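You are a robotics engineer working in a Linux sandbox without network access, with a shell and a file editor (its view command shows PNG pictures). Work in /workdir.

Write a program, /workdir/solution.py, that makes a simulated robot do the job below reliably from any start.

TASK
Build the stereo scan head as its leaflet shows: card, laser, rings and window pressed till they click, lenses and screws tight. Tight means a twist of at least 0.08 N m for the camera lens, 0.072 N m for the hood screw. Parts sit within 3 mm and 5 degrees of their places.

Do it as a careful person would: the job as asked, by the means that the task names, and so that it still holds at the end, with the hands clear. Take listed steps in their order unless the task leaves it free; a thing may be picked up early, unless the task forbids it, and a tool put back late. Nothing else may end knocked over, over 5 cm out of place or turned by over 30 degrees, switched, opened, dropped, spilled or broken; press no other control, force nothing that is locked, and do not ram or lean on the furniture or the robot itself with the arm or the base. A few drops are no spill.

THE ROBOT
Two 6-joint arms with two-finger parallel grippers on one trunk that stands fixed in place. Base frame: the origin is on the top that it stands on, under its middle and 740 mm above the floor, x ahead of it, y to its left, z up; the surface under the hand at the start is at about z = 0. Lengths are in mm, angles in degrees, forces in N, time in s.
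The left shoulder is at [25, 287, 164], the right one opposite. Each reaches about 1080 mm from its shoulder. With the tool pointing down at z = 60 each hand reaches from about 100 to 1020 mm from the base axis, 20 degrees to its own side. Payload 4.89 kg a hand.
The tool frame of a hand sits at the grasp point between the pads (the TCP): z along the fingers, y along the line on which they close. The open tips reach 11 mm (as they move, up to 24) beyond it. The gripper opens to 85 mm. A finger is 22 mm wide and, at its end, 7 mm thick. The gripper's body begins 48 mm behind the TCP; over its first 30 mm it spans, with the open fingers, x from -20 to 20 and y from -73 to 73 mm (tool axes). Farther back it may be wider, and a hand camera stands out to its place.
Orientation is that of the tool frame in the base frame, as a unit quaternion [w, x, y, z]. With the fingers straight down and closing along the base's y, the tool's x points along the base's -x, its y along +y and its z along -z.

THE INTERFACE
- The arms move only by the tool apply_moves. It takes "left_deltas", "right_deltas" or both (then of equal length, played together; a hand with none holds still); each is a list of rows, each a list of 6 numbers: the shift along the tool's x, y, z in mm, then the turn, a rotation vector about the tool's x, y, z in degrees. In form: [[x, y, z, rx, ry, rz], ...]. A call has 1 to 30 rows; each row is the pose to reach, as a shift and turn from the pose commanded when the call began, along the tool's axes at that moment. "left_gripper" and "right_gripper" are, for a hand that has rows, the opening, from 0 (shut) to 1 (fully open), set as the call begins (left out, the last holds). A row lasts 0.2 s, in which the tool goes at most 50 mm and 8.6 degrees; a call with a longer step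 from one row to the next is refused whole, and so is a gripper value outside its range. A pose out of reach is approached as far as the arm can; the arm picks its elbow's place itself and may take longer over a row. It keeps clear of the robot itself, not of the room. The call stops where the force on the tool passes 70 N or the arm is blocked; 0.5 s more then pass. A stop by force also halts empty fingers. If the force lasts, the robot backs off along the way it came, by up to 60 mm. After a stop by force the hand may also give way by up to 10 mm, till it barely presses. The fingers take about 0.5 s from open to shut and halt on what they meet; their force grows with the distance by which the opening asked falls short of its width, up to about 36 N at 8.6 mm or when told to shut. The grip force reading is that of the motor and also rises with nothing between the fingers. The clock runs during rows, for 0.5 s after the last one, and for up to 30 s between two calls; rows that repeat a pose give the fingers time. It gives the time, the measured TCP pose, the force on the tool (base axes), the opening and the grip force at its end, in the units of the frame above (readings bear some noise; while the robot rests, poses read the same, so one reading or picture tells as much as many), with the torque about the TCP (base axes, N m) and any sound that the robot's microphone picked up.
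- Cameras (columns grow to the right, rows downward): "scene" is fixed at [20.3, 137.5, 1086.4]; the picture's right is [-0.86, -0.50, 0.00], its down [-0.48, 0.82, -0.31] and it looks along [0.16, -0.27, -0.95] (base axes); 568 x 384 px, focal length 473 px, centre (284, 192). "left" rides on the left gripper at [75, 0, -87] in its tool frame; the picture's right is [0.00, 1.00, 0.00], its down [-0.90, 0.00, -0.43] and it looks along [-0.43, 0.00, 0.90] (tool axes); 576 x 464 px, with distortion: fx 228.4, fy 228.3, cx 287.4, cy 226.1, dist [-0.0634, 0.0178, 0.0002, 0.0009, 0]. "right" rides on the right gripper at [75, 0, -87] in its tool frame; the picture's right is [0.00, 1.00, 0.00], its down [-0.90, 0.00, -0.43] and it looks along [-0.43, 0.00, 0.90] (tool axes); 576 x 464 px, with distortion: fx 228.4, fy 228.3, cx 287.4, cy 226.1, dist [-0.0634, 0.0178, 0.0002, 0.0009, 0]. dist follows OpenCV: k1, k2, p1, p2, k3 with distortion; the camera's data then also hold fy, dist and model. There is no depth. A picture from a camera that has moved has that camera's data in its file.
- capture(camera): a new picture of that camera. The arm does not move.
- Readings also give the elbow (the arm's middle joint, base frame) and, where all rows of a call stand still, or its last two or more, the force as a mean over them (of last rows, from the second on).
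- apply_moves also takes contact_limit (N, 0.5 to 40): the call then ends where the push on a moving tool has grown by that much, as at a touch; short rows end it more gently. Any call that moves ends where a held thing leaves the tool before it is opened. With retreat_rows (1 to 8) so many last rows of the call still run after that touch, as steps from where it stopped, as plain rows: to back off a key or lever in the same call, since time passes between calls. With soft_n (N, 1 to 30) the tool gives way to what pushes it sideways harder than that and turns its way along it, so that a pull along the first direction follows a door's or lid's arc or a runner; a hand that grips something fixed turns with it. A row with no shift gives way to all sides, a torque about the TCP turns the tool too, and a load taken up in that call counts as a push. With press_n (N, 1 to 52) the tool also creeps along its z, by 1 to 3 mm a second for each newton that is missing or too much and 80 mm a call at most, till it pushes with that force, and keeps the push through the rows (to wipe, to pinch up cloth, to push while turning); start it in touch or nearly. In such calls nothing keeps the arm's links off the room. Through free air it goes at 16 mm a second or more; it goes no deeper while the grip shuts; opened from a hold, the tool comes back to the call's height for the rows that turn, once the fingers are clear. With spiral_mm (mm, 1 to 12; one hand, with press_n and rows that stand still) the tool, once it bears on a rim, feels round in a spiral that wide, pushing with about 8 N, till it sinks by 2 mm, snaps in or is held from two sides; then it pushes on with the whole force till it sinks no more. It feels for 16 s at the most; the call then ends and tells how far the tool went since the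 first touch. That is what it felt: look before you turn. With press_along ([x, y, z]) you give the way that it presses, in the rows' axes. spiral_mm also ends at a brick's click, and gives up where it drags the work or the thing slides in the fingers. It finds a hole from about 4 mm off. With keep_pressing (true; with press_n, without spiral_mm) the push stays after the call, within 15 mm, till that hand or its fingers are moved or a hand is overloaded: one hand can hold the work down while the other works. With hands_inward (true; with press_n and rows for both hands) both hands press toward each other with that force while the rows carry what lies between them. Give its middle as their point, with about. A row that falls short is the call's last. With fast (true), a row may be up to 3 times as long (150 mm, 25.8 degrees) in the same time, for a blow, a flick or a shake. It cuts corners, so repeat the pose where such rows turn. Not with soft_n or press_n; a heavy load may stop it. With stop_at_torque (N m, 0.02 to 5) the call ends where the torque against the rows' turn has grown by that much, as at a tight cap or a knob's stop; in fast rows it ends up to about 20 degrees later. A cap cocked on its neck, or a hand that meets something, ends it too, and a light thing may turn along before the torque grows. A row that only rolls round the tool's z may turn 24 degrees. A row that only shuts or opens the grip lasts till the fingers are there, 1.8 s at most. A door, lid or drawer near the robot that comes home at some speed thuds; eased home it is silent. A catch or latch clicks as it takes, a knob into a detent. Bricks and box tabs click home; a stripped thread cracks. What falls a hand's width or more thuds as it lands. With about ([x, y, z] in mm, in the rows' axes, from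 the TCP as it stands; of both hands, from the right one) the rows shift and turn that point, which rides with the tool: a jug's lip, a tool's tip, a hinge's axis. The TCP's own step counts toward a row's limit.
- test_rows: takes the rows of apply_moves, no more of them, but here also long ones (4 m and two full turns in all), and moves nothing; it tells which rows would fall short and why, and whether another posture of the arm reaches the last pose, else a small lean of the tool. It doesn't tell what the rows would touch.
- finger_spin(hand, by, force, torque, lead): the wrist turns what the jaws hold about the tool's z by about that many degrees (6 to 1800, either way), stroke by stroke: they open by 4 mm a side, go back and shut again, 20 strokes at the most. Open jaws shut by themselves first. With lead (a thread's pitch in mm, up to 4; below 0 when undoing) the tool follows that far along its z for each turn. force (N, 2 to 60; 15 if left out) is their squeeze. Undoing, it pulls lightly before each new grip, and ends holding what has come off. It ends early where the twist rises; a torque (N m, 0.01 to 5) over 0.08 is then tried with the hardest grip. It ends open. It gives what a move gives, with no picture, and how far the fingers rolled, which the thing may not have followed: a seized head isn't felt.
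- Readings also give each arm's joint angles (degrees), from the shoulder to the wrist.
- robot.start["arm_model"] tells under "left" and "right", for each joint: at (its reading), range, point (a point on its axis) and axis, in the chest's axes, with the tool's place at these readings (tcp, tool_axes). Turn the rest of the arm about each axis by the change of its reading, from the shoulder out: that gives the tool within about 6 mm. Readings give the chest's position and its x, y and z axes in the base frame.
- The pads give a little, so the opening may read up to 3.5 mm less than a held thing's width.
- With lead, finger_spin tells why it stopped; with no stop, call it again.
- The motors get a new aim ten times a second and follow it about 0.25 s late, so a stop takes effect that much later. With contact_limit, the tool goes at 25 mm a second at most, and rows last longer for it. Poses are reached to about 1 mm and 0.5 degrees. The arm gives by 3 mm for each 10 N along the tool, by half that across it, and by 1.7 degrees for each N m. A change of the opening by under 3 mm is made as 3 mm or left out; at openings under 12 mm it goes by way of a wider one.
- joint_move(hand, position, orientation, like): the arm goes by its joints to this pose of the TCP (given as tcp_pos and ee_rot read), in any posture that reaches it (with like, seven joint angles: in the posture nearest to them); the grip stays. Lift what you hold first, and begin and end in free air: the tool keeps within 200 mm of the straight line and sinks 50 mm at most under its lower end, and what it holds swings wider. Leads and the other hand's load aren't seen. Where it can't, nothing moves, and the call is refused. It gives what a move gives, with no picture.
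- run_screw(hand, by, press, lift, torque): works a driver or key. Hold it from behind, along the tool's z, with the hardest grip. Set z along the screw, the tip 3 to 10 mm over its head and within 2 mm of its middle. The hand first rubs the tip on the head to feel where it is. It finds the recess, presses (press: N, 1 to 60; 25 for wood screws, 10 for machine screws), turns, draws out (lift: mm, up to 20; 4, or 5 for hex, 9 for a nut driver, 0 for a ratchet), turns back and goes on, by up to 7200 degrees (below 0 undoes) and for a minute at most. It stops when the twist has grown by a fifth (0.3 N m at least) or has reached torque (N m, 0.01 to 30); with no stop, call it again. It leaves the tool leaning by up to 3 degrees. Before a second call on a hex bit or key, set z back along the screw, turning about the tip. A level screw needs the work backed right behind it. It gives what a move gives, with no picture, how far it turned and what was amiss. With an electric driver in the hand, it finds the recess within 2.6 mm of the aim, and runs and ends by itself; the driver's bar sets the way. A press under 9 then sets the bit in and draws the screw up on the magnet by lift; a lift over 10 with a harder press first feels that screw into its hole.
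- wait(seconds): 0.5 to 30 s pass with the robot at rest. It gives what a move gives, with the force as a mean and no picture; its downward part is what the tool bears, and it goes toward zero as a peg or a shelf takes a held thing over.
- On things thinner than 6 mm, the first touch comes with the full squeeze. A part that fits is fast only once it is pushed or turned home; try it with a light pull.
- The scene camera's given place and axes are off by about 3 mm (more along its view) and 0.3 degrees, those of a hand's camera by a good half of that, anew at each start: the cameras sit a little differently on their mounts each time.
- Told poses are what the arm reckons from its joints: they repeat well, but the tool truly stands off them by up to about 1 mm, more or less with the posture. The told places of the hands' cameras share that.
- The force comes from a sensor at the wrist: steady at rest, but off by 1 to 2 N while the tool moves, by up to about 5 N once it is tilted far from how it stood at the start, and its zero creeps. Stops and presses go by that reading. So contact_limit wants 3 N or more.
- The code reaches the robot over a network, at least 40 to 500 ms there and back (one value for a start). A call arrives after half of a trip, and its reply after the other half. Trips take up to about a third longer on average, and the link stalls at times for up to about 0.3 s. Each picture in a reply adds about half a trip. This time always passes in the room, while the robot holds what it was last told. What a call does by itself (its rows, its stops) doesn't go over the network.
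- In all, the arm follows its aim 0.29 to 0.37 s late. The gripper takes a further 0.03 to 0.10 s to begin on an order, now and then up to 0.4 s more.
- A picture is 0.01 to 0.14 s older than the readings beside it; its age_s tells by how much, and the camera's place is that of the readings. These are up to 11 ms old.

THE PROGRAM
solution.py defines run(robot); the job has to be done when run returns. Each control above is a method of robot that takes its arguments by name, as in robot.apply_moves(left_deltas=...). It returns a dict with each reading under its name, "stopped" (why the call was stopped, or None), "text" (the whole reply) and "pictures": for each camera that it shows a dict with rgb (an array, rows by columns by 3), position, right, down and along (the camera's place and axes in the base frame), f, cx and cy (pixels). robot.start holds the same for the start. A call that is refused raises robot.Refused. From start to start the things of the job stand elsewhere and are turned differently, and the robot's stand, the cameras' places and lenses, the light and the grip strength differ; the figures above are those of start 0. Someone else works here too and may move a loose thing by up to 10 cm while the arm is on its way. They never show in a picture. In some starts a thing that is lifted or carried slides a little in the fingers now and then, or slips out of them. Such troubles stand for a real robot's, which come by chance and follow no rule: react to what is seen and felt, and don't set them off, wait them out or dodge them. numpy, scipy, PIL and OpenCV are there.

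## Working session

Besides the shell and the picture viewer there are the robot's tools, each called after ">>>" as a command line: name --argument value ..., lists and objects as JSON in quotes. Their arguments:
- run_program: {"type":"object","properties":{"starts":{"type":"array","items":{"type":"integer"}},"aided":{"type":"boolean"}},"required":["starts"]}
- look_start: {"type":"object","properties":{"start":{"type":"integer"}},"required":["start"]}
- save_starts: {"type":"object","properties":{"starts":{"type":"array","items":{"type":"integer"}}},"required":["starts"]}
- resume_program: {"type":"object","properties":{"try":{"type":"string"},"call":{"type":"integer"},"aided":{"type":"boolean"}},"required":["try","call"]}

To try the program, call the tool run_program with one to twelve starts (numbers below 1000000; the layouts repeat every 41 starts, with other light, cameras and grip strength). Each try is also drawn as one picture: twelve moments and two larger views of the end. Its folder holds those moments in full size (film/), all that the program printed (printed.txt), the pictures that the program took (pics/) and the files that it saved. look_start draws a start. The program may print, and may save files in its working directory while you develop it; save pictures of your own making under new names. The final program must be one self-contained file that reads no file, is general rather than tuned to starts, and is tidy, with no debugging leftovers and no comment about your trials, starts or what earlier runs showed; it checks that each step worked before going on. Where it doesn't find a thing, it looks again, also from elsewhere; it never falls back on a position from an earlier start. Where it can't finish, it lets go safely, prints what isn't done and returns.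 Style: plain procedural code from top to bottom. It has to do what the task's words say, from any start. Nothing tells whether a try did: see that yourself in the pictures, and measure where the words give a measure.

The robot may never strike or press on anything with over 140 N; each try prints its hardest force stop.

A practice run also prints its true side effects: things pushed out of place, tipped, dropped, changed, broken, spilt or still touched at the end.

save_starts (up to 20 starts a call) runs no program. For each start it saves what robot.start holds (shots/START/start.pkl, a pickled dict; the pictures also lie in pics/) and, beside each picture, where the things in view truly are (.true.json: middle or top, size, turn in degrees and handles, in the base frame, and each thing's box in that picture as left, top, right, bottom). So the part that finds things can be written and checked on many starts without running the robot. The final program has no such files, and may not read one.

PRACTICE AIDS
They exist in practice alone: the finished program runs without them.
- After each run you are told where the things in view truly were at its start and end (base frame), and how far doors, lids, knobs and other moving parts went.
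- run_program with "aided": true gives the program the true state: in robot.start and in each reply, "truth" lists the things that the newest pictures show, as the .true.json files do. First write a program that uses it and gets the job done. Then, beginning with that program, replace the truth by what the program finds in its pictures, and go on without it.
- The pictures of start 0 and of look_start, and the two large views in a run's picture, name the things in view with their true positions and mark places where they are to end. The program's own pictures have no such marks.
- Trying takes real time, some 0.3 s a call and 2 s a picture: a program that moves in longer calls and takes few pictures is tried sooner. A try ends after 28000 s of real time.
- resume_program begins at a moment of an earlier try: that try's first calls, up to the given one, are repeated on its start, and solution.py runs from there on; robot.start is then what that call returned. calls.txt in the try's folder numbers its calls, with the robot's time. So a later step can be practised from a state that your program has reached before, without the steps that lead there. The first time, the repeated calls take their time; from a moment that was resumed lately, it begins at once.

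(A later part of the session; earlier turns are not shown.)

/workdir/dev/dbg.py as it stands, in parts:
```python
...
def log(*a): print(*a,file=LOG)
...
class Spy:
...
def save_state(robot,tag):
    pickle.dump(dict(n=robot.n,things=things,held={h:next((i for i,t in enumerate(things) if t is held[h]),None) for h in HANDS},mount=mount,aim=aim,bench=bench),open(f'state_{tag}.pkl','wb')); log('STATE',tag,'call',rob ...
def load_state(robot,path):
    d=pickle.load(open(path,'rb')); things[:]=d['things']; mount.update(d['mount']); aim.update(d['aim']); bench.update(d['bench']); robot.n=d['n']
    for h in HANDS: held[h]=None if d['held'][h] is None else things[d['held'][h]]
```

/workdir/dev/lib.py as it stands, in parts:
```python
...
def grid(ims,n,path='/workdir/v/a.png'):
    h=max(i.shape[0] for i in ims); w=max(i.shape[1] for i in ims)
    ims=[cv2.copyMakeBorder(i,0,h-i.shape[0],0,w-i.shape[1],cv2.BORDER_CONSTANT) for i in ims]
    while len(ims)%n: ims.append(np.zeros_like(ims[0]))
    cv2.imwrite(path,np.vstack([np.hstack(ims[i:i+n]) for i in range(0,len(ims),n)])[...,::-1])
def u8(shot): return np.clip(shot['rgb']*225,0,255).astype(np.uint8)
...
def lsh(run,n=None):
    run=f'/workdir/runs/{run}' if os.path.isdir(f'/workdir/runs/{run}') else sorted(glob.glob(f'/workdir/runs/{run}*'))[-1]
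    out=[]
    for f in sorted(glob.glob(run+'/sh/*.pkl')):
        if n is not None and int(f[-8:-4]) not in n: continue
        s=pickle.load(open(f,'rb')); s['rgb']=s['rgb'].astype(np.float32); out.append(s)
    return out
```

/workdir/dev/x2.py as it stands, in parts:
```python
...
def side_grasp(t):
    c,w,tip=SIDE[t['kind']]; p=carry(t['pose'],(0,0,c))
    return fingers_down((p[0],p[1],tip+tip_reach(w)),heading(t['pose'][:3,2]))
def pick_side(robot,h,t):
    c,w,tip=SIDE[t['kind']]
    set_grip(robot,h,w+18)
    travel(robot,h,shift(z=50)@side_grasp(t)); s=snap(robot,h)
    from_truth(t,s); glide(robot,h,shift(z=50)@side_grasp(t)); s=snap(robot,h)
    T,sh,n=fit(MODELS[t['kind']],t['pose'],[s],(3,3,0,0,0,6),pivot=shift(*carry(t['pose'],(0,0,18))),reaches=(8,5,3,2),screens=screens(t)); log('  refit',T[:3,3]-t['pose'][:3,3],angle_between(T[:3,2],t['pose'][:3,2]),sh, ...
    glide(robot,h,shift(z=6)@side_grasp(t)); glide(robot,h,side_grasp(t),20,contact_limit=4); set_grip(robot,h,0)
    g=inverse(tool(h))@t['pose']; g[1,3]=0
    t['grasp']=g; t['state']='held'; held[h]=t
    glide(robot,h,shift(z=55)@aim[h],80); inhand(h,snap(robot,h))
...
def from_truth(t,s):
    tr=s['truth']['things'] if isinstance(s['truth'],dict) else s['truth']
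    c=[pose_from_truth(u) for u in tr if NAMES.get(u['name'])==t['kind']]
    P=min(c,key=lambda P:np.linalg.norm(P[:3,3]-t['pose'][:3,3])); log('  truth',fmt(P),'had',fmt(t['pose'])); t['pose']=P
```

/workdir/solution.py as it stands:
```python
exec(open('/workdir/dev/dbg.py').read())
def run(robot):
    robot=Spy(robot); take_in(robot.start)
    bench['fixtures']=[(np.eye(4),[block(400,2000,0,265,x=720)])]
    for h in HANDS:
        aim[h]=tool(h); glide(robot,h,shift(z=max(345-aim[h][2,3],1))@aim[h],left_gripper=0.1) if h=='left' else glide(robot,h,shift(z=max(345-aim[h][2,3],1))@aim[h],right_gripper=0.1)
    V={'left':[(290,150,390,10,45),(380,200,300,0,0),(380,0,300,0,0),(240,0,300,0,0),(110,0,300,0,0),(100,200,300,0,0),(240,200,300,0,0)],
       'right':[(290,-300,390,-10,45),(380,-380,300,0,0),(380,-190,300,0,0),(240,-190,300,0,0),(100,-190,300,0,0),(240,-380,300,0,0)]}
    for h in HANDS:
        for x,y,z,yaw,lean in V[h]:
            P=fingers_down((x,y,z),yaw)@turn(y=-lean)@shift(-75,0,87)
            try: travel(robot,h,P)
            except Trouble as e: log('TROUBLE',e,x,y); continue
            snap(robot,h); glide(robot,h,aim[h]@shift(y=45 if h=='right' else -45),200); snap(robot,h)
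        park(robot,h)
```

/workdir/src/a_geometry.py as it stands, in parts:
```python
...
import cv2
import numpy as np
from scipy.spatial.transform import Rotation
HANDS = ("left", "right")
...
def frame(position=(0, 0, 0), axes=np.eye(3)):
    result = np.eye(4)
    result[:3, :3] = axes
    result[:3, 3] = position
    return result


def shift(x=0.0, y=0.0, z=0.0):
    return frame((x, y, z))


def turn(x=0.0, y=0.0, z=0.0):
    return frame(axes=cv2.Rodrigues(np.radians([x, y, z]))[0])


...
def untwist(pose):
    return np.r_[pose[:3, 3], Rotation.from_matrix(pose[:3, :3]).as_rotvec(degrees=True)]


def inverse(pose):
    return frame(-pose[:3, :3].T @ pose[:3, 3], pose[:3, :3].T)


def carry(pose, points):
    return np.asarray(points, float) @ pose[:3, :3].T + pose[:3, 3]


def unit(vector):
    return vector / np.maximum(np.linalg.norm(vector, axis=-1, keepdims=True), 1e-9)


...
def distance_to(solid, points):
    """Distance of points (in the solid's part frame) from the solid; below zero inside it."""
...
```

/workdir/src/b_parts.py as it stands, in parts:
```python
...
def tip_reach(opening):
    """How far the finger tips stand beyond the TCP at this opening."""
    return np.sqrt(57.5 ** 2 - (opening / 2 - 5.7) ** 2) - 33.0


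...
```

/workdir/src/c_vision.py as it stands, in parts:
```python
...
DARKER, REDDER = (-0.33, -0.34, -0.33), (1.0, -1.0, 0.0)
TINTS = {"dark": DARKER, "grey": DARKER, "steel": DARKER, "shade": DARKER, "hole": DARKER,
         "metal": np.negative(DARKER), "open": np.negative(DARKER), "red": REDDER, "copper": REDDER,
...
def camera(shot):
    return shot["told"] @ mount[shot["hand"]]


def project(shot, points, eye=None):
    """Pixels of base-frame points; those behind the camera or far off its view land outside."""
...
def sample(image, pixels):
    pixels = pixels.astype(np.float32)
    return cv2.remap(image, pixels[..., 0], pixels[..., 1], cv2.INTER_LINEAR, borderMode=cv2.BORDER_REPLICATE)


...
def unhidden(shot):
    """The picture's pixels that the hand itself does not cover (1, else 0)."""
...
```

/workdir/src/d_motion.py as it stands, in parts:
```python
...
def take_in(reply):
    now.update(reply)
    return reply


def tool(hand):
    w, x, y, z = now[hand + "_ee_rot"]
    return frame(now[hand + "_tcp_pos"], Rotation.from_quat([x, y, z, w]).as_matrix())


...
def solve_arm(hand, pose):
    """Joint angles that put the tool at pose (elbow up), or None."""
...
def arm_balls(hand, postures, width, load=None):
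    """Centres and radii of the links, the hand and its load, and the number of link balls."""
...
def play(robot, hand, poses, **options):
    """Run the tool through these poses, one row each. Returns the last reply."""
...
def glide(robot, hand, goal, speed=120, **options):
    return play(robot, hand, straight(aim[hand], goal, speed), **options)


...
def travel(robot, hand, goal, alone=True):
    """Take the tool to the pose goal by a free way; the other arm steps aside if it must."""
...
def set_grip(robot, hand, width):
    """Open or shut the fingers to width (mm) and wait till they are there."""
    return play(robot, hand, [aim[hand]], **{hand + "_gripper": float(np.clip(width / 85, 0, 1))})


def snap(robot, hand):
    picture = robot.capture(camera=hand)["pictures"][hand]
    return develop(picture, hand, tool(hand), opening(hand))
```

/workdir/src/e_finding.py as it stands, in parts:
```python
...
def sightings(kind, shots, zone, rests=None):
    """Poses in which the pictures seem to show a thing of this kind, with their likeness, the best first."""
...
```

```bash
cd /workdir && sed -i 's/TINTS = {"dark": DARKER, "grey": DARKER, "steel": DARKER,/TINTS = {"dark": DARKER, "grey": STEELY, "steel": STEELY,/; s/^DARKER, REDDER = .*/DARKER, STEELY, REDDER = (-0.33, -0.34, -0.33), (-1.3, -0.34, 0.65), (1.0, -1.0, 0.0)/' src/c_vision.py && cat > src/f_clutter.py <<'EOF'


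# ---------------------------------------------------------------- everything else on the bench

CELL, CORNER, CELLS = 6.0, np.array([-150.0, -960.0, 0.0]), (180, 320, 70)


def depth_points(first, second):
    """Points on textured surfaces above the bench, from two pictures taken side by side."""
    baseline = camera(second)[:3, 3] - camera(first)[:3, 3]
    if baseline @ camera(first)[:3, 0] < 0:
        return depth_points(second, first)
    right = unit(baseline)
    down = unit(np.cross(camera(first)[:3, 2], right))
    rows, columns = np.mgrid[-235:125, -390:310]
    ways = np.stack([columns / 228, rows / 228, np.ones(rows.shape)], -1) @ [right, down, np.cross(right, down)]
    views, usable = [], []
    for shot in (first, second):
        pixels = project(shot, camera(shot)[:3, 3] + 100 * ways)
        views.append(np.uint8(np.clip(200 * sample(shot["rgb"], pixels), 0, 255)))
        usable.append(cv2.erode(sample(unhidden(shot), pixels), np.ones((7, 7))) > 0.5)
    matcher = cv2.StereoSGBM_create(0, 80, 5, 500, 2400, 1, 31, 12, 60, 1)
    disparity = matcher.compute(*views) / 16
    partner = np.take_along_axis(usable[1], np.clip(columns + 390 - disparity.astype(int), 0, 699), 1)
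    texture = np.abs(cv2.Sobel(views[0], cv2.CV_32F, 1, 0)).max(2) > 40
    good = usable[0] & partner & texture & (disparity > 14)
    points = camera(first)[:3, 3] + ways[good] * (228 * np.linalg.norm(baseline) / disparity[good, None])
    points = points[points[:, 2] > 9]
    for centres, radii in first["arms"]:
        for centre, radius in zip(centres, radii):
            points = points[np.linalg.norm(points - centre, axis=1) > radius + 25]
    return points


def map_clutter(points):
    """Turn the points that belong to no known thing into a field of distances."""
    known = [(thing["pose"], solid) for thing in things for solid in MODELS[thing["kind"]]["solids"]]
    for pose, solid in known + [(np.eye(4), solid) for solid in TRUNK]:
        points = points[distance_to(solid, carry(inverse(pose), points)) > 14]
    counts = np.histogramdd((points - CORNER) / CELL, [np.arange(size + 1) for size in CELLS])[0]
    firm = (counts > 0) & (ndimage.uniform_filter(counts, 3) * 27 > 24)
    filled = np.logical_or.accumulate(firm[..., ::-1], 2)[..., ::-1]
    bench["clutter"] = ndimage.distance_transform_edt(~filled, CELL) - CELL / 2


def clutter_distance(points):
    cells = np.moveaxis((points - CORNER) / CELL - 0.5, -1, 0)
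    return ndimage.map_coordinates(bench["clutter"], cells, order=1, mode="constant", cval=200)
EOF
sed -i 's/^import numpy as np/import numpy as np\nfrom scipy import ndimage/' src/a_geometry.py
python3 - <<'EOF'
__name__='x'
exec(open('/workdir/dev/p2.py').read())
out=[]
for r in ('1','4','13','16'):
  S=lsh('011_start'+r); t0=time.time()
  for s in S: s['arms']=[(lambda a:(a[0][0],a[1]))(arm_balls(h,solve_arm(h,s['tools'][h]),s['openings'][h])) for h in HANDS]
  P=np.vstack([depth_points(a,b) for a,b in zip(S[::2],S[1::2])]); t1=time.time()
  TR=TRUNK[:]; TRUNK[:]=[]; map_clutter(P); TRUNK[:]=TR; print(len(P),t1-t0,time.time()-t1)
  H=(bench['clutter']<0).sum(2)*6
  im=cv2.applyColorMap(np.uint8(np.clip(np.sqrt(H/300)*255,0,255)),cv2.COLORMAP_JET)[...,::-1].copy(); im[H==0]=255
  out.append(cv2.resize(im[:165,20:280],None,fx=3,fy=3,interpolation=cv2.INTER_NEAREST))
  Q=P[(np.abs(P[:,1])<70)&(P[:,0]<75)]
  for z in range(20,200,20):
      q=Q[(Q[:,2]>z)&(Q[:,2]<z+20)]
      if len(q)>30 and r=='4': print(z,len(q),np.percentile(q[:,0],[2,98]),np.percentile(q[:,1],[2,98]))
grid(out,2)
EOF
```

```text
163839 2.426140308380127 0.6262521743774414
201501 2.4081735610961914 0.5039453506469727
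20 96 [ 8.74 49.85] [-50.84  -0.41]
40 1240 [ 6.15 50.44] [-49.5   41.34]
60 62 [11.35 51.6 ] [-31.94  33.29]
80 630 [24.28 73.15] [-30.16  28.96]
100 1447 [30.68 71.71] [-28.09  27.2 ]
194017 2.480638265609741 0.5232284069061279
220602 2.584536552429199 0.3636307716369629
```

View /workdir/v/a.png

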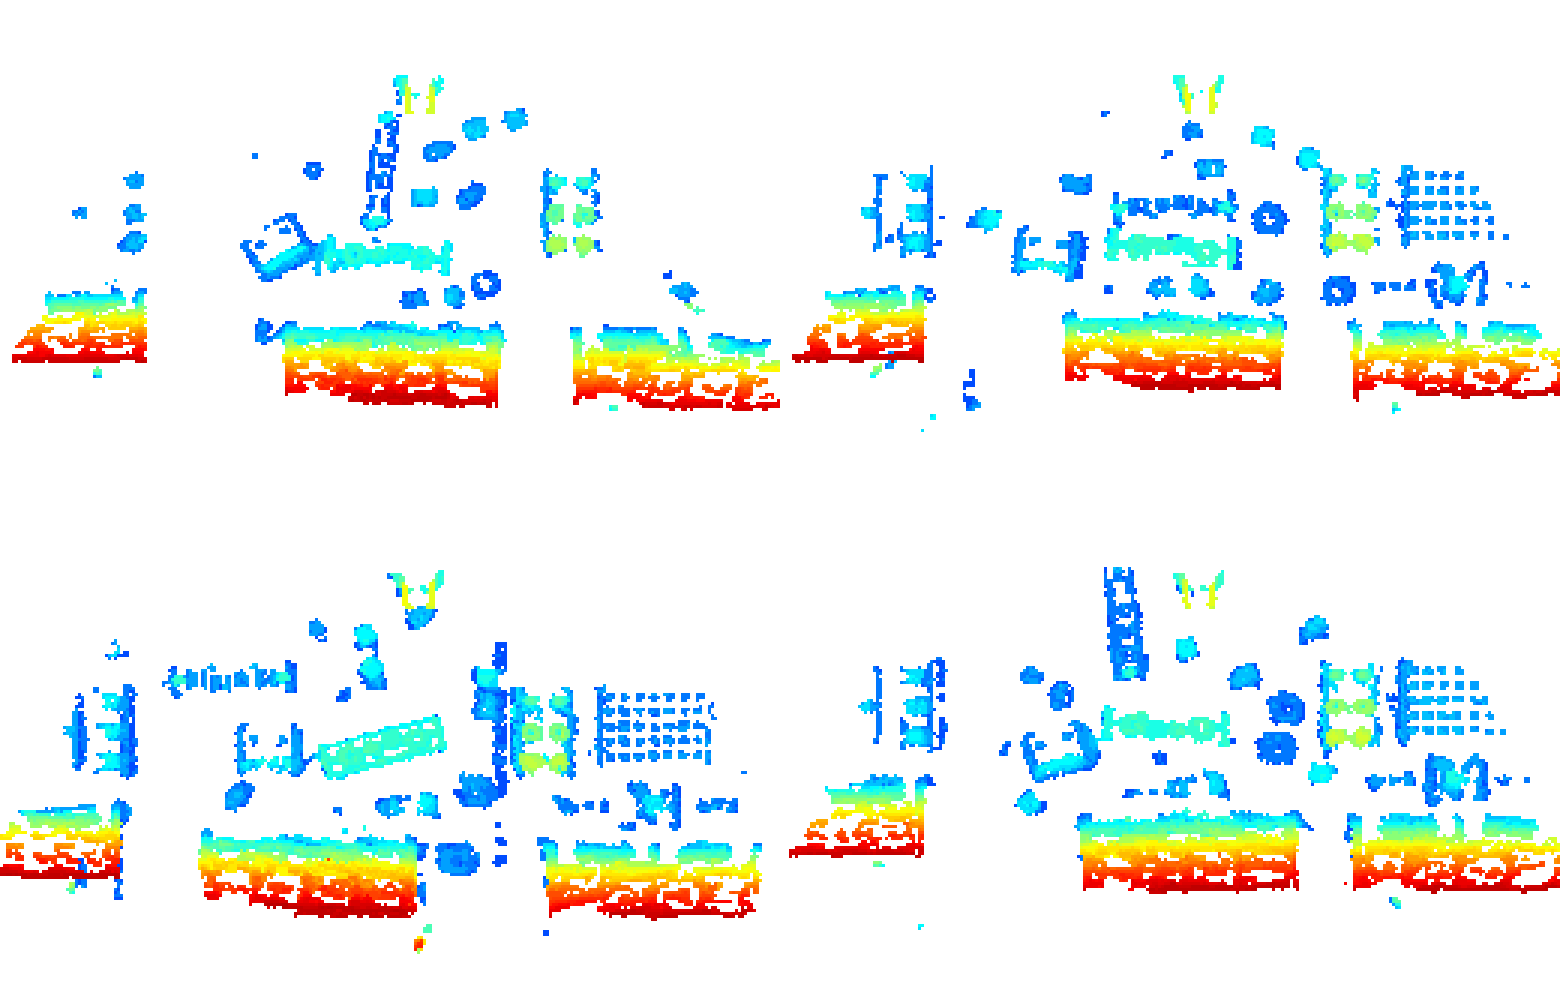

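```bash
cd /workdir
sed -i 's/^TRUNK = .*/TRUNK = [drum(100, 0, 56), block(180, 56, 56, 112, x=-18), block(44, 44, 112, 1500)]/' src/d_motion.py
sed -i 's/points = points\[points\[:, 2\] > 9\]/points = points[points[:, 2] > 13]/' src/f_clutter.py
python3 - <<'EOF'
s=open('/workdir/dev/x2.py').read()
s=s.replace("from_truth(t,s); glide(robot,h,shift(z=50)@side_grasp(t)); s=snap(robot,h)","spot(t,s); travel(robot,h,shift(z=45)@side_grasp(t)); s=snap(robot,h); spot(t,s)")
s+='''
def spot(t,s):
    c=carry(t['pose'],(0,0,15)); F=sightings(t['kind'],[s],(c[0]-35,c[0]+35,c[1]-35,c[1]+35),MODELS[t['kind']]['rests'][:1])
    log('  spot',[round(f['score'],2) for f in F],fmt(F[0]['pose'])); t['pose']=F[0]['pose']
'''
open('/workdir/dev/x2.py','w').write(s)
EOF
```

```text
(no output)
```

>>> resume_program --try "008_start8" --call 169 --aided true

```text
start 8: the program ran to its end; ended at 345 s after 56 calls; force stops 0; side effects: none; picture: runs/012_start8/film.png
truly, at the start (base frame, mm): scan head chassis middle [320.0, -96.0, 23.0], turned -91.0 degrees; copper heat sink middle [88.0, -236.0, 17.0], turned 144.0 degrees; camera module middle [248.0, 71.0, 18.0], turned -16.0 degrees; camera module middle [191.0, -19.0, 18.0], turned 64.0 degrees; scan head hood middle [405.0, -100.0, 25.0], turned -87.0 degrees; circuit card middle [435.0, -304.0, 22.0], turned -89.0 degrees; laser module middle [500.0, -240.0, 10.0], turned 157.0 degrees; camera lens middle [279.0, -256.0, 13.0], turned 112.0 degrees; camera lens middle [116.0, -101.0, 13.0], turned -50.0 degrees; hood screw middle [526.0, -360.0, 3.0], turned -134.0 degrees; lamp ring middle [535.0, 195.0, 6.0], turned -47.0 degrees; hood screw middle [511.0, -300.0, 3.0], turned -179.0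 degrees; lamp ring middle [128.0, 69.0, 6.0], turned 146.0 degrees; laser window middle [246.0, -193.0, 8.0], turned -149.0 degrees; scan head leaflet middle [642.0, -100.0, 133.0], turned -90.0 degrees; cross screwdriver middle [496.0, -64.0, 15.0], turned -82.0 degrees
truly, at the end (base frame, mm): scan head chassis middle [321.0, -96.0, 23.0], turned -91.0 degrees; camera module middle [323.0, -28.0, 24.0], turned -91.0 degrees; camera module middle [320.0, -164.0, 24.0], turned -1.0 degrees; scan head hood middle [321.0, -96.0, 31.0], turned -91.0 degrees; laser module middle [316.0, -116.0, 27.0], turned -94.0 degrees; camera lens middle [279.0, -256.0, 13.0], turned 112.0 degrees; camera lens middle [116.0, -101.0, 13.0], turned -50.0 degrees; hood screw middle [526.0, -360.0, 3.0], turned -134.0 degrees; lamp ring middle [535.0, 195.0, 6.0], turned -47.0 degrees; hood screw middle [511.0, -300.0, 3.0], turned -179.0 degrees; lamp ring middle [128.0, 69.0, 6.0], turned 146.0 degrees; laser window middle [246.0, -193.0, 8.0], turned -149.0 degrees; set-up leaflet middle [642.0, 470.0, 133.0], turned -90.0 degrees
```

```bash
cd /workdir && dev/lg 012 400 | head -42; python3 - <<'EOF'
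exec(open('/workdir/dev/lib.py').read())
S=lsh('012'); print([s['n'] for s in S])
grid([cv2.resize(u8(s)[150:290,220:360],None,fx=2.4,fy=2.4,interpolation=cv2.INTER_CUBIC) for s in S[:10]],5)
EOF
```

```text
#1 280.2 {'left': 11, 'left_gripper': 0.1} l:[321.3, -95.0, 345.3] F[-0.7, -0.2, -0.4] w8.4  
#2 281.2 {'right': 1, 'right_gripper': 0.1} r:[428.0, -516.1, 469.7] F[0.1, 0.5, -0.1] w9.2  
#3 285.7 {'left': 18} l:[403.5, 169.7, 381.4] F[-0.4, -1.1, 0.0] w8.4  
#4 snap left by run
#5 287.2 {'left': 2} l:[411.2, 125.5, 382.0] F[-1.0, -0.3, 0.0] w8.4  
#6 snap left by run
#7 290.2 {'left': 9} l:[454.9, 200.3, 212.7] F[-0.5, -0.8, -0.5] w8.4  
#8 snap left by run
#9 291.8 {'left': 2} l:[455.3, 154.8, 212.8] F[-0.3, -0.5, -0.2] w8.4  
#10 snap left by run
#11 294.1 {'left': 6} l:[454.7, -0.5, 212.8] F[-0.3, -0.2, -0.5] w8.4  
#12 snap left by run
#13 295.6 {'left': 2} l:[455.2, -44.5, 212.9] F[-0.2, -0.1, 0.3] w8.4  
#14 snap left by run
#15 298.0 {'left': 6} l:[315.2, -0.0, 213.3] F[-0.1, -0.4, -0.3] w8.4  
#16 snap left by run
#17 299.5 {'left': 2} l:[314.8, -45.7, 213.0] F[-0.4, -0.1, -0.5] w8.4  
#18 snap left by run
#19 301.9 {'left': 6} l:[185.2, 0.2, 212.9] F[-0.1, -0.5, 0.1] w8.4  
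#20 snap left by run
#21 303.4 {'left': 2} l:[185.2, -45.3, 213.0] F[-0.4, 0.0, 0.1] w8.4  
#22 snap left by run
#23 306.4 {'left': 9} l:[174.6, 200.4, 213.5] F[-0.3, -0.8, -0.5] w8.4  
#24 snap left by run
#25 308.1 {'left': 2} l:[175.1, 154.8, 212.9] F[-0.3, 0.3, 0.3] w8.4  
#26 snap left by run
#27 310.4 {'left': 6} l:[314.8, 200.5, 213.1] F[-0.7, -0.3, -0.4] w8.4  
#28 snap left by run
#29 312.0 {'left': 2} l:[315.2, 154.5, 213.1] F[-0.4, 0.0, -1.0] w8.4  
#30 snap left by run
#31 316.2 {'left': 15} l:[430.5, 516.2, 467.1] F[-0.3, -0.3, -0.2] w8.4  
#32 319.1 {'right': 10} r:[402.4, -320.5, 381.4] F[-1.0, 0.4, 0.4] w9.2  
#33 snap right by run
#34 320.6 {'right': 2} r:[410.4, -275.6, 381.3] F[-0.5, 0.2, 0.6] w9.2  
#35 snap right by run
#36 323.6 {'right': 9} r:[454.9, -379.8, 212.5] F[0.0, 1.0, 0.0] w9.2  
#37 snap right by run
#38 325.2 {'right': 2} r:[455.2, -334.6, 212.9] F[0.4, 0.4, -0.5] w9.2  
#39 snap right by run
#40 327.5 {'right': 6} r:[454.6, -189.6, 213.0] F[1.7, 0.5, -0.5] w9.2  
#41 snap right by run
#42 329.1 {'right': 2} r:[454.6, -145.3, 213.1] F[0.1, -0.1, -0.5] w9.2  
[4, 6, 8, 10, 12, 14, 16, 18, 20, 22, 24, 26, 28, 30, 33, 35, 37, 39, 41, 43, 45, 47, 49, 51, 53, 55]
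```

View /workdir/v/a.png

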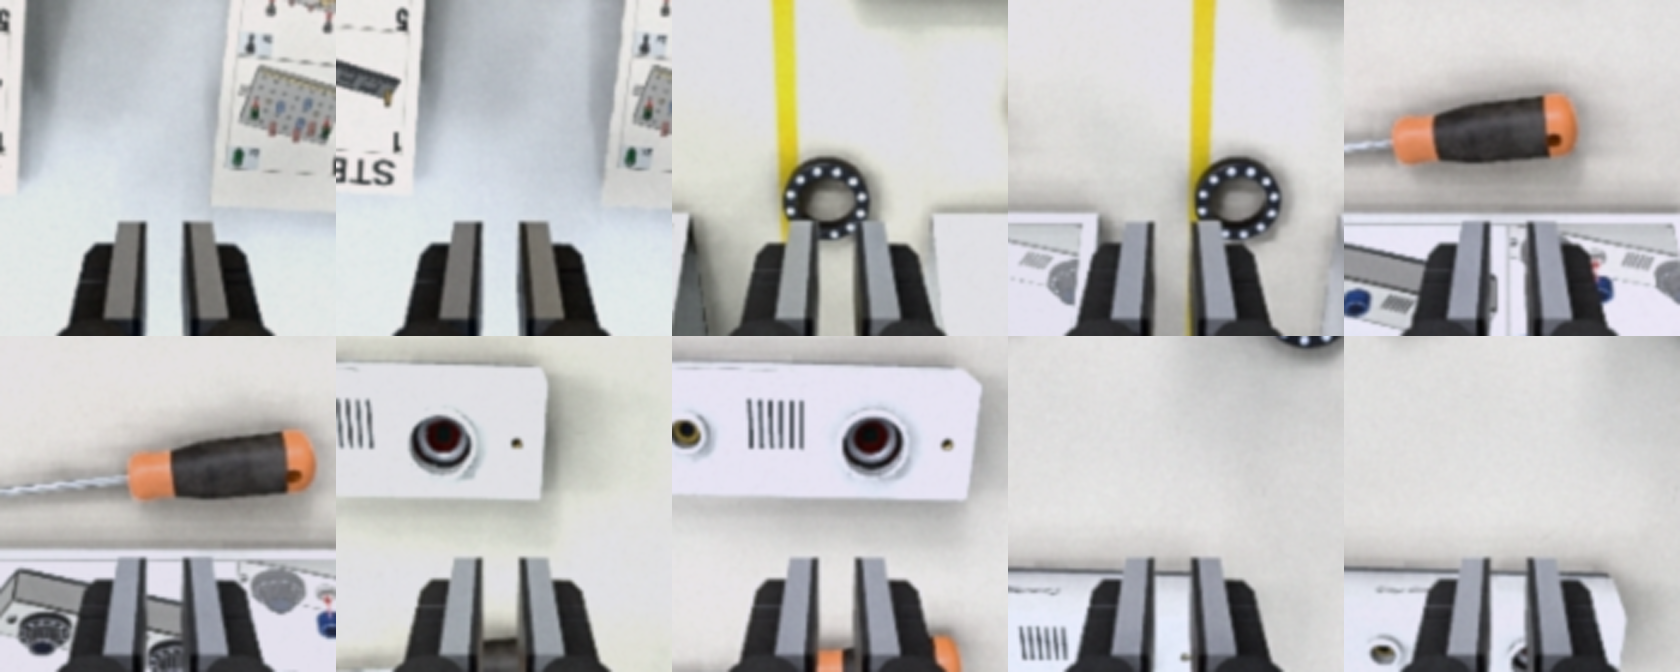

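```bash
cd /workdir && cp solution.py dev/survey0.py && cp runs/010_start8/solution.py solution.py && cat solution.py | head -5
```

```text
exec(open('/workdir/dev/dbg.py').read()); exec(open('/workdir/dev/x1.py').read()); exec(open('/workdir/dev/x2.py').read())
def run(robot):
    robot=Spy(robot); take_in(robot.start); load_state(robot,'/workdir/runs/008_start8/state_hood.pkl')
    for h in HANDS: aim[h]=tool(h)
    park(robot,'left')
```

>>> resume_program --try "008_start8" --call 169 --aided true

```text
start 8: the program ran to its end; ended at 459 s after 42 calls; force stops 0; side effects: none; picture: runs/013_start8/film.png
truly, at the start (base frame, mm): scan head chassis middle [320.0, -96.0, 23.0], turned -91.0 degrees; copper heat sink middle [88.0, -236.0, 17.0], turned 144.0 degrees; camera module middle [248.0, 71.0, 18.0], turned -16.0 degrees; camera module middle [191.0, -19.0, 18.0], turned 64.0 degrees; scan head hood middle [405.0, -100.0, 25.0], turned -87.0 degrees; circuit card middle [435.0, -304.0, 22.0], turned -89.0 degrees; laser module middle [500.0, -240.0, 10.0], turned 157.0 degrees; camera lens middle [279.0, -256.0, 13.0], turned 112.0 degrees; camera lens middle [116.0, -101.0, 13.0], turned -50.0 degrees; hood screw middle [526.0, -360.0, 3.0], turned -134.0 degrees; lamp ring middle [535.0, 195.0, 6.0], turned -47.0 degrees; hood screw middle [511.0, -300.0, 3.0], turned -179.0 degrees; lamp ring middle [128.0, 69.0, 6.0], turned 146.0 degrees; laser window middle [246.0, -193.0, 8.0], turned -149.0 degrees; scan head leaflet middle [642.0, -100.0, 133.0], turned -90.0 degrees; cross screwdriver middle [496.0, -64.0, 15.0], turned -82.0 degrees
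truly, at the end (base frame, mm): scan head chassis middle [322.0, -95.0, 23.0], turned -91.0 degrees; camera module middle [323.0, -27.0, 24.0], turned -91.0 degrees; camera module middle [321.0, -163.0, 24.0], turned -1.0 degrees; scan head hood middle [321.0, -95.0, 31.0], turned -91.0 degrees; laser module middle [317.0, -115.0, 27.0], turned -94.0 degrees; camera lens middle [279.0, -256.0, 13.0], turned 112.0 degrees; camera lens middle [116.0, -101.0, 13.0], turned -50.0 degrees; hood screw middle [526.0, -360.0, 3.0], turned -134.0 degrees; lamp ring middle [535.0, 195.0, 6.0], turned -47.0 degrees; hood screw middle [320.0, -199.0, 42.0], turned -112.0 degrees; lamp ring middle [128.0, 69.0, 6.0], turned 146.0 degrees; laser window middle [246.0, -193.0, 8.0], turned -149.0 degrees; card and screw holder middle [411.0, -304.0, 8.0], turned -89.0 degrees; cross screwdriver middle [496.0, -64.0, 15.0], turned -82.0 degrees; scan head leaflet middle [642.0, -100.0, 133.0], turned -90.0 degrees; roller middle [323.0, -615.0, 27.0], turned 0.0 degrees
```

```bash
cd /workdir && dev/lg 013 330 | grep -v snap; python3 - <<'EOF'
exec(open('/workdir/dev/lib.py').read())
S=lsh('013'); print([s['n'] for s in S])
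for s in S: print(s['n'],[(t['centre'],t['yaw'],t['tilt']) for t in s['truth'] if t['name']=='hood screw' and t['centre'][2]>5])
S=[S[i] for i in (1,2,3,5,6,8,9,11,13,14,15,-1)]
grid([cv2.resize(u8(s)[170:300,225:355],None,fx=2.2,fy=2.2,interpolation=cv2.INTER_CUBIC) for s in S],6)
EOF
```

```text
#170 282.6 {'left': 23} l:[430.8, 515.3, 467.5] F[-0.2, 0.0, -0.5] w64.4  
#171 283.9 {'right': 1, 'right_gripper': 0.27058823529411763} r:[428.3, -515.7, 468.8] F[0.6, 0.7, -0.2] w23.6  
#172 287.7 {'right': 15} r:[500.2, -300.4, 75.1] F[0.8, 1.0, 0.1] w23.6  
  spot [np.float64(0.91), np.float64(0.72)] [ 506.42 -286.16    1.77] z[0.371, -0.921, 0.122] yaw -68.0
#174 291.4 {'right': 12} r:[507.5, -287.7, 69.7] F[0.1, 0.7, -0.1] w23.6  
  spot [np.float64(0.93), np.float64(0.73)] [ 505.96 -286.09    1.77] z[0.421, -0.899, 0.122] yaw -64.9
  refit [0.38 2.35 0.  ] 0.4766325734614259 0.3741439549083061 44
#176 293.0 {'right': 2} r:[507.0, -285.8, 30.9] F[0.7, 0.7, 0.2] w23.6  
#177 294.3 {'right': 2, 'contact_limit': 4} r:[506.7, -285.8, 24.9] F[0.5, 0.0, 0.4] w23.6  
#178 295.5 {'right': 1, 'right_gripper': 0.0} r:[506.7, -285.8, 24.9] F[0.2, 0.3, 0.2] w4.0  
#179 297.2 {'right': 4} r:[507.4, -285.9, 80.2] F[0.4, 0.8, -0.7] w4.0  
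  inhand screw [ 0.  0. -0.  0. -0. -0.] [ 2.06  0.   23.13] 0.0 2
A [330.   0. 170.] z[0.0, 0.707, -0.707] yaw -90.0 [ 21.27  -3.4  139.24 155.78  48.78 -61.17] B [329.95  43.95 189.25] z[0.001, -0.617, -0.787] yaw -180.0 [ 17.7  -12.84 137.33 137.97  54.02  22.12]
#181 299.1 {'left': 1, 'left_gripper': 0.27058823529411763} l:[431.1, 515.8, 467.3] F[-0.4, -0.4, -0.4] w22.8  
#182 304.6 {'right': 23} r:[346.0, -11.8, 161.6] F[-1.0, 0.4, -0.7] w3.6  
#183 305.9 {'right': 2} r:[329.4, -0.0, 169.4] F[-1.4, 1.0, 0.0] w3.6  
#184 309.9 {'left': 16} l:[330.2, 74.4, 228.5] F[-0.7, 0.1, 0.1] w22.8  
every row is in reach
#188 312.0 {'left': 2} l:[330.3, 53.2, 201.0] F[-1.1, -0.1, -0.5] w22.8  
#190 313.9 {'left': 4, 'contact_limit': 5} l:[330.2, 43.6, 189.4] F[-0.9, -0.6, 0.3] w22.8  
  err [-0.25 -0.37  0.09 -0.18  0.06  0.  ]
#193 315.8 {'left': 1, 'left_gripper': 0.0} l:[330.2, 43.6, 189.8] F[-1.1, -1.5, 1.5] w8.8  
#195 317.4 {'right': 1, 'right_gripper': 0.2235294117647059} r:[329.9, 0.2, 170.0] F[-1.6, 0.8, 0.1] w18.8  
#196 318.8 {'left': 3} l:[330.2, 74.5, 228.5] F[-1.8, 0.0, -0.2] w8.8  
  inhand screw [-0.9  -0.17 -0.08  0.25 -2.16  0.02] [-2.68 -0.37 46.97] 0.71 27
STATE screw_held call 198
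#199 324.5 {'right': 21} r:[430.6, -515.9, 466.7] F[0.5, 1.1, -0.1] w18.8  
#200 328.6 {'left': 16} l:[319.3, -201.0, 116.5] F[0.1, -0.1, -0.2] w8.8  
  inhand screw [-0.42 -0.12 -0.02  0.19 -2.6   0.02] [-2.55 -0.27 47.01] 0.96 27
  refit hood moved [-0.52 -0.23  0.    0.    0.   -0.03] 0.98 167 [320.89 -95.91   6.02] z[0.0, 0.0, 1.0] yaw -91.3
#202 330.4 {'left': 3} l:[319.1, -199.9, 99.3] F[-0.5, -0.3, -0.3] w8.8  
  err [ 0.56 -0.01 24.89]
#204 333.7 {'left': 11, 'contact_limit': 4} l:[318.7, -200.4, 74.1] F[-1.1, -0.2, 2.4] w8.8  
  err [ 0.16 -0.51 -0.31]
STATE screw_in call 205
#206 419.9 finger_spin {'hand': 'left', 'by': 1800, 'lead': 0.8, 'torque': 0.1} l:[318.8, -200.3, 73.5] F[-0.3, -0.6, -0.8] w14.8  | fingers rolled: 785.0 | strokes: 11 
  err [ 0.26 -0.41 -0.91]
#208 457.3 finger_spin {'hand': 'left', 'by': 1800, 'lead': 0.8, 'torque': 0.1} l:[318.6, -199.9, 73.5] F[-0.7, -0.5, -0.1] w14.4  | fingers rolled: 201.0 | strokes: 6 | stopped: the twist at the wrist rose to the torque asked for STOP:the twist at the wrist rose to the torque asked for
  err [ 0.06 -0.01 -0.91]
#210 458.9 {'left': 2} l:[318.6, -200.1, 113.6] F[-0.6, -0.2, -0.6] w14.4  
[173, 175, 180, 185, 186, 189, 191, 192, 194, 197, 198, 201, 203, 205, 207, 209, 211]
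173 []
175 []
180 [([514.0, -300.0, 61.0], -157.0, 81)]
185 [([329.0, 25.0, 168.0], -11.0, 36)]
186 [([329.0, 25.0, 168.0], -11.0, 36)]
189 [([330.0, 25.0, 168.0], -11.0, 36)]
191 [([330.0, 25.0, 168.0], -11.0, 36)]
192 [([330.0, 25.0, 168.0], -11.0, 36)]
194 [([329.0, 26.0, 167.0], -10.0, 39)]
197 [([329.0, 56.0, 205.0], -10.0, 39)]
198 [([329.0, 56.0, 205.0], -10.0, 39)]
201 [([319.0, -200.0, 87.0], -105.0, 1)]
203 [([319.0, -199.0, 70.0], -105.0, 1)]
205 [([319.0, -199.0, 45.0], -105.0, 0)]
207 [([320.0, -200.0, 43.0], 134.0, 0)]
209 [([320.0, -199.0, 42.0], -112.0, 0)]
211 [([320.0, -199.0, 42.0], -112.0, 0)]
```

View /workdir/v/a.png

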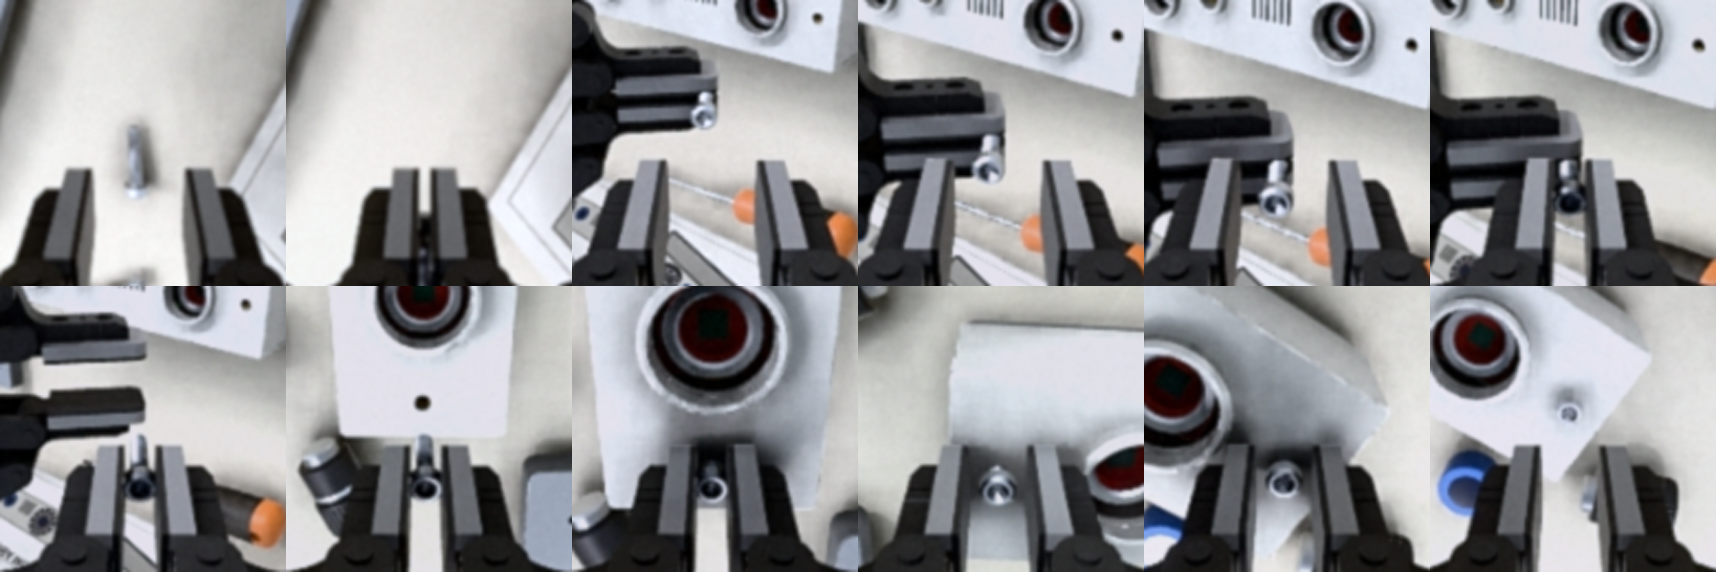

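```bash
cd /workdir && cat >> dev/x2.py <<'EOF'
def touch(robot,h,P,top):
    """height of what lies under closed finger tips"""
    at=lambda z:frame((P[0,3],P[1,3],z+tip_reach(0)),P[:3,:3])
    glide(robot,h,at(top+8),60); set_grip(robot,h,0)
    r=glide(robot,h,at(top-12),6,contact_limit=3); z=tool(h)[2,3]-tip_reach(0); log('  TOUCH',round(z,2),r[h+'_ft_force']); glide(robot,h,at(top+8),60); return z
def ztruth(robot,h,name):
    s=snap(robot,h); log('  TRUTH',[(t['centre'],t['yaw'],t['tilt']) for t in s['truth'] if t['name']==name and t['centre'][2]>20])
EOF
cat > solution.py <<'EOF'
exec(open('/workdir/dev/dbg.py').read()); exec(open('/workdir/dev/x1.py').read()); exec(open('/workdir/dev/x2.py').read())
def run(robot):
    robot=Spy(robot); take_in(robot.start); load_state(robot,'/workdir/runs/013_start8/state_screw_in.pkl'); h='left'; held[h]=None
    P=aim[h].copy(); set_grip(robot,h,15); ztruth(robot,h,'hood screw')
    touch(robot,h,P,58); touch(robot,h,P@shift(y=18),58)
    at=lambda z:frame((P[0,3],P[1,3],z+tip_reach(9)),P[:3,:3])
    for k in range(7):
        glide(robot,h,at(66)); set_grip(robot,h,16); glide(robot,h,at(50.6),30)
        for i in range(3):
            glide(robot,h,at(50.6)@turn(z=-33)); set_grip(robot,h,0)
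            r=play(robot,h,[at(50.6)@turn(z=a) for a in np.arange(-27,34,6)]+[at(50.6)@turn(z=33)]*2,stop_at_torque=0.1); log('  TORQUE',r[h+'_wrist_torque'],untwist(inverse(at(50.6))@tool(h))[5])
            set_grip(robot,h,16)
        ztruth(robot,h,'hood screw'); touch(robot,h,P,58)
EOF
```

```text
(no output)
```

>>> resume_program --try "013_start8" --call 205 --aided true

```text
start 8: the program ran to its end; ended at 607 s after 150 calls; force stops 0; side effects: none; picture: runs/014_start8/film.png
truly, at the start (base frame, mm): scan head chassis middle [320.0, -96.0, 23.0], turned -91.0 degrees; copper heat sink middle [88.0, -236.0, 17.0], turned 144.0 degrees; camera module middle [248.0, 71.0, 18.0], turned -16.0 degrees; camera module middle [191.0, -19.0, 18.0], turned 64.0 degrees; scan head hood middle [405.0, -100.0, 25.0], turned -87.0 degrees; circuit card middle [435.0, -304.0, 22.0], turned -89.0 degrees; laser module middle [500.0, -240.0, 10.0], turned 157.0 degrees; camera lens middle [279.0, -256.0, 13.0], turned 112.0 degrees; camera lens middle [116.0, -101.0, 13.0], turned -50.0 degrees; hood screw middle [526.0, -360.0, 3.0], turned -134.0 degrees; lamp ring middle [535.0, 195.0, 6.0], turned -47.0 degrees; hood screw middle [511.0, -300.0, 3.0], turned -179.0 degrees; lamp ring middle [128.0, 69.0, 6.0], turned 146.0 degrees; laser window middle [246.0, -193.0, 8.0], turned -149.0 degrees; scan head leaflet middle [642.0, -100.0, 133.0], turned -90.0 degrees; cross screwdriver middle [496.0, -64.0, 15.0], turned -82.0 degrees
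truly, at the end (base frame, mm): scan head chassis middle [321.0, -96.0, 23.0], turned -91.0 degrees; camera module middle [323.0, -28.0, 24.0], turned -91.0 degrees; camera module middle [319.0, -164.0, 24.0], turned -1.0 degrees; scan head hood middle [321.0, -95.0, 31.0], turned -91.0 degrees; laser module middle [316.0, -116.0, 27.0], turned -94.0 degrees; camera lens middle [279.0, -256.0, 13.0], turned 112.0 degrees; camera lens middle [116.0, -101.0, 13.0], turned -50.0 degrees; hood screw middle [526.0, -360.0, 3.0], turned -134.0 degrees; lamp ring middle [535.0, 195.0, 6.0], turned -47.0 degrees; hood screw middle [318.0, -200.0, 42.0], turned -50.0 degrees; lamp ring middle [128.0, 69.0, 6.0], turned 146.0 degrees; laser window middle [246.0, -193.0, 8.0], turned -149.0 degrees; card and screw holder middle [411.0, -304.0, 8.0], turned -89.0 degrees; cross screwdriver middle [496.0, -64.0, 15.0], turned -82.0 degrees; scan head leaflet middle [642.0, -100.0, 133.0], turned -90.0 degrees; roller middle [323.0, -615.0, 27.0], turned 0.0 degrees
```

```bash
cd /workdir && dev/lg 014 330 | grep -E "TOUCH [0-9]|TORQUE|TRUTH|stop_at_torque|heard" | sed "s/{.*}//" | cut -c1-150
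```

```text
  TRUTH [([319.0, -199.0, 45.0], -105.0, 0)]
  TOUCH 57.38 [-0.1, -0.5, 0.8]
  TOUCH 48.78 [-0.5, -0.5, 0.7]
#221 359.9  l:[318.6, -199.7, 75.1] F[0.2, -0.5, 0.5] w8.8  
  TORQUE [0.03, 0.04, -0.02] 32.91232036700406
#225 368.5  l:[318.5, -199.9, 74.6] F[-0.5, -0.3, 0.2] w8.8  
  TORQUE [0.01, -0.09, 0.01] 33.16843695906306
#229 377.5  l:[318.3, -200.0, 75.1] F[-0.7, 0.0, -0.1] w9.2  
  TORQUE [0.0, -0.07, -0.02] 33.168448135948076
  TRUTH [([318.0, -200.0, 44.0], 54.0, 0)]
  TOUCH 56.98 [-0.4, -0.1, 0.7]
#241 396.4  l:[318.3, -199.9, 75.1] F[-0.2, -1.2, 0.0] w8.8  
  TORQUE [0.15, -0.02, 0.02] 32.91232036700406
#245 405.0  l:[318.5, -200.1, 75.5] F[-0.6, -0.5, -0.2] w8.8  
  TORQUE [0.06, -0.05, 0.01] 33.16843695906306
#249 413.6  l:[318.3, -200.1, 75.2] F[-0.3, -0.8, -0.3] w8.8  
  TORQUE [0.08, -0.02, -0.02] 33.013618017931286
  TRUTH [([318.0, -200.0, 44.0], -145.0, 0)]
  TOUCH 56.68 [-0.4, -0.6, 0.9]
#261 432.7  l:[318.5, -200.0, 74.9] F[-0.2, -0.7, -0.1] w9.2  
  TORQUE [0.07, -0.01, 0.02] 33.16843695906306
#265 441.7  l:[318.4, -200.0, 75.0] F[0.3, -0.4, -0.2] w9.2  
  TORQUE [0.07, 0.04, -0.01] 33.16843695906306
#269 451.2  l:[318.5, -199.9, 74.7] F[-0.8, -0.6, -0.4] w8.8  
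  TORQUE [0.08, -0.13, -0.03] 32.75739158914744
  TRUTH [([317.0, -200.0, 43.0], 20.0, 0)]
  TOUCH 56.28 [-0.8, -0.4, 0.5]
#281 471.4  l:[318.3, -200.0, 75.1] F[-0.6, 0.1, 0.0] w8.8  
  TORQUE [0.0, -0.03, 0.0] 33.16843695906306
#285 480.0  l:[318.0, -200.0, 75.6] F[-0.6, -0.3, -0.2] w8.8  
  TORQUE [0.04, -0.05, -0.01] 33.16843695906306
#289 488.7  l:[318.0, -200.2, 75.2] F[-1.0, 0.2, -0.2] w8.8  
  TORQUE [0.01, -0.06, -0.03] 32.91232036700406
  TRUTH [([318.0, -200.0, 43.0], -178.0, 0)]
  TOUCH 55.88 [-0.6, -0.4, 0.6]
#301 507.8  l:[318.3, -199.9, 75.0] F[-0.8, 0.1, 0.0] w8.8  
  TORQUE [-0.02, -0.07, -0.01] 33.16833636770398
#305 516.3  l:[318.1, -200.0, 75.1] F[-0.2, -0.1, -0.4] w8.8  
  TORQUE [0.01, 0.0, -0.02] 33.168425782191484
#309 524.9  l:[318.2, -200.2, 74.7] F[-0.6, -0.2, -0.2] w8.8  
  TORQUE [0.05, -0.03, 0.0] 32.75740263250566
  TRUTH [([319.0, -200.0, 43.0], -10.0, 0)]
  TOUCH 55.48 [-0.5, -0.4, 0.1]
#321 544.3  l:[318.3, -200.0, 74.6] F[-0.1, -0.3, -0.2] w8.8  
  TORQUE [0.04, -0.01, 0.0] 33.01362915077774
#325 552.9  l:[318.3, -199.9, 74.7] F[-0.8, 0.0, -0.1] w8.8  
  TORQUE [0.01, -0.1, 0.0] 33.16843695906306
#329 561.4  l:[318.2, -200.0, 74.5] F[-0.2, 0.0, -0.4] w8.8  
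  TORQUE [0.0, -0.05, 0.0] 33.013618017931286
  TRUTH [([318.0, -200.0, 42.0], 149.0, 0)]
  TOUCH 54.88 [-0.5, -0.2, 0.3]
#341 580.5  l:[318.4, -199.9, 75.5] F[-0.8, -1.2, -0.3] w8.8  
  TORQUE [0.13, -0.15, -0.01] 32.91230927946426
#345 589.3  l:[318.3, -200.0, 75.2] F[-1.3, 0.1, 0.3] w8.8  
  TORQUE [-0.06, -0.14, 0.0] 33.16843695906306
#349 597.9  l:[318.2, -199.8, 75.0] F[-0.5, -0.2, -0.1] w8.8  
  TORQUE [0.04, -0.06, -0.02] 32.91232036700406
  TRUTH [([318.0, -200.0, 42.0], -50.0, 0)]
  TOUCH 54.48 [-0.3, -0.4, 0.5]
```

```bash
cd /workdir && tail -1 runs/014_start8/calls.txt; cat > solution.py <<'EOF'
exec(open('/workdir/dev/dbg.py').read()); exec(open('/workdir/dev/x1.py').read()); exec(open('/workdir/dev/x2.py').read())
def run(robot):
    robot=Spy(robot); take_in(robot.start); load_state(robot,'/workdir/runs/013_start8/state_screw_in.pkl'); h='left'; held[h]=None; robot.n=355
    P=aim[h].copy(); aim[h]=tool(h)
    at=lambda z:frame((P[0,3],P[1,3],z+tip_reach(9)),P[:3,:3])
    for k in range(3):
        glide(robot,h,at(66)); set_grip(robot,h,16); glide(robot,h,at(49.8),30)
        r=take_in(robot.finger_spin(hand=h,by=1800,lead=0.01,torque=0.12)); aim[h]=tool(h); log('  TORQUE',r[h+'_wrist_torque'],untwist(inverse(at(49.8))@tool(h)))
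        ztruth(robot,h,'hood screw'); glide(robot,h,shift(z=12)@aim[h]); touch(robot,h,P,56)
    glide(robot,h,at(66)); set_grip(robot,h,16); glide(robot,h,at(49.8)@turn(z=-30),30); set_grip(robot,h,0)
    for a in range(-27,20,3):
        r=play(robot,h,[at(49.8)@turn(z=a)]); log('  TORQUE',a,r[h+'_wrist_torque'],untwist(inverse(at(49.8))@tool(h))[5],r[h+'_finger_force'])
    set_grip(robot,h,16); ztruth(robot,h,'hood screw'); glide(robot,h,shift(z=12)@aim[h]); touch(robot,h,P,56)
    glide(robot,h,shift(z=40)@aim[h]); save_state(robot,'screw1')
EOF
```

```text
355 606.8 s apply_moves
```

>>> resume_program --try "014_start8" --call 355 --aided true

```text
start 8: the program ran to its end; ended at 823 s after 58 calls; force stops 0; side effects: none; picture: runs/015_start8/film.png
truly, at the start (base frame, mm): scan head chassis middle [320.0, -96.0, 23.0], turned -91.0 degrees; copper heat sink middle [88.0, -236.0, 17.0], turned 144.0 degrees; camera module middle [248.0, 71.0, 18.0], turned -16.0 degrees; camera module middle [191.0, -19.0, 18.0], turned 64.0 degrees; scan head hood middle [405.0, -100.0, 25.0], turned -87.0 degrees; circuit card middle [435.0, -304.0, 22.0], turned -89.0 degrees; laser module middle [500.0, -240.0, 10.0], turned 157.0 degrees; camera lens middle [279.0, -256.0, 13.0], turned 112.0 degrees; camera lens middle [116.0, -101.0, 13.0], turned -50.0 degrees; hood screw middle [526.0, -360.0, 3.0], turned -134.0 degrees; lamp ring middle [535.0, 195.0, 6.0], turned -47.0 degrees; hood screw middle [511.0, -300.0, 3.0], turned -179.0 degrees; lamp ring middle [128.0, 69.0, 6.0], turned 146.0 degrees; laser window middle [246.0, -193.0, 8.0], turned -149.0 degrees; scan head leaflet middle [642.0, -100.0, 133.0], turned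 -90.0 degrees; cross screwdriver middle [496.0, -64.0, 15.0], turned -82.0 degrees
truly, at the end (base frame, mm): scan head chassis middle [322.0, -95.0, 23.0], turned -92.0 degrees; camera module middle [324.0, -27.0, 24.0], turned -92.0 degrees; camera module middle [319.0, -163.0, 24.0], turned -2.0 degrees; scan head hood middle [321.0, -95.0, 31.0], turned -92.0 degrees; laser module middle [317.0, -115.0, 27.0], turned -94.0 degrees; camera lens middle [279.0, -256.0, 13.0], turned 112.0 degrees; camera lens middle [116.0, -101.0, 13.0], turned -50.0 degrees; hood screw middle [526.0, -360.0, 3.0], turned -134.0 degrees; lamp ring middle [535.0, 195.0, 6.0], turned -47.0 degrees; hood screw middle [319.0, -199.0, 40.0], turned -139.0 degrees; lamp ring middle [128.0, 69.0, 6.0], turned 146.0 degrees; laser window middle [246.0, -193.0, 8.0], turned -149.0 degrees; card and screw holder middle [411.0, -304.0, 8.0], turned -89.0 degrees; cross screwdriver middle [496.0, -64.0, 15.0], turned -82.0 degrees; scan head leaflet middle [642.0, -100.0, 133.0], turned -90.0 degrees; thumb screw middle [323.0, 222.0, 39.0], turned -90.0 degrees
```

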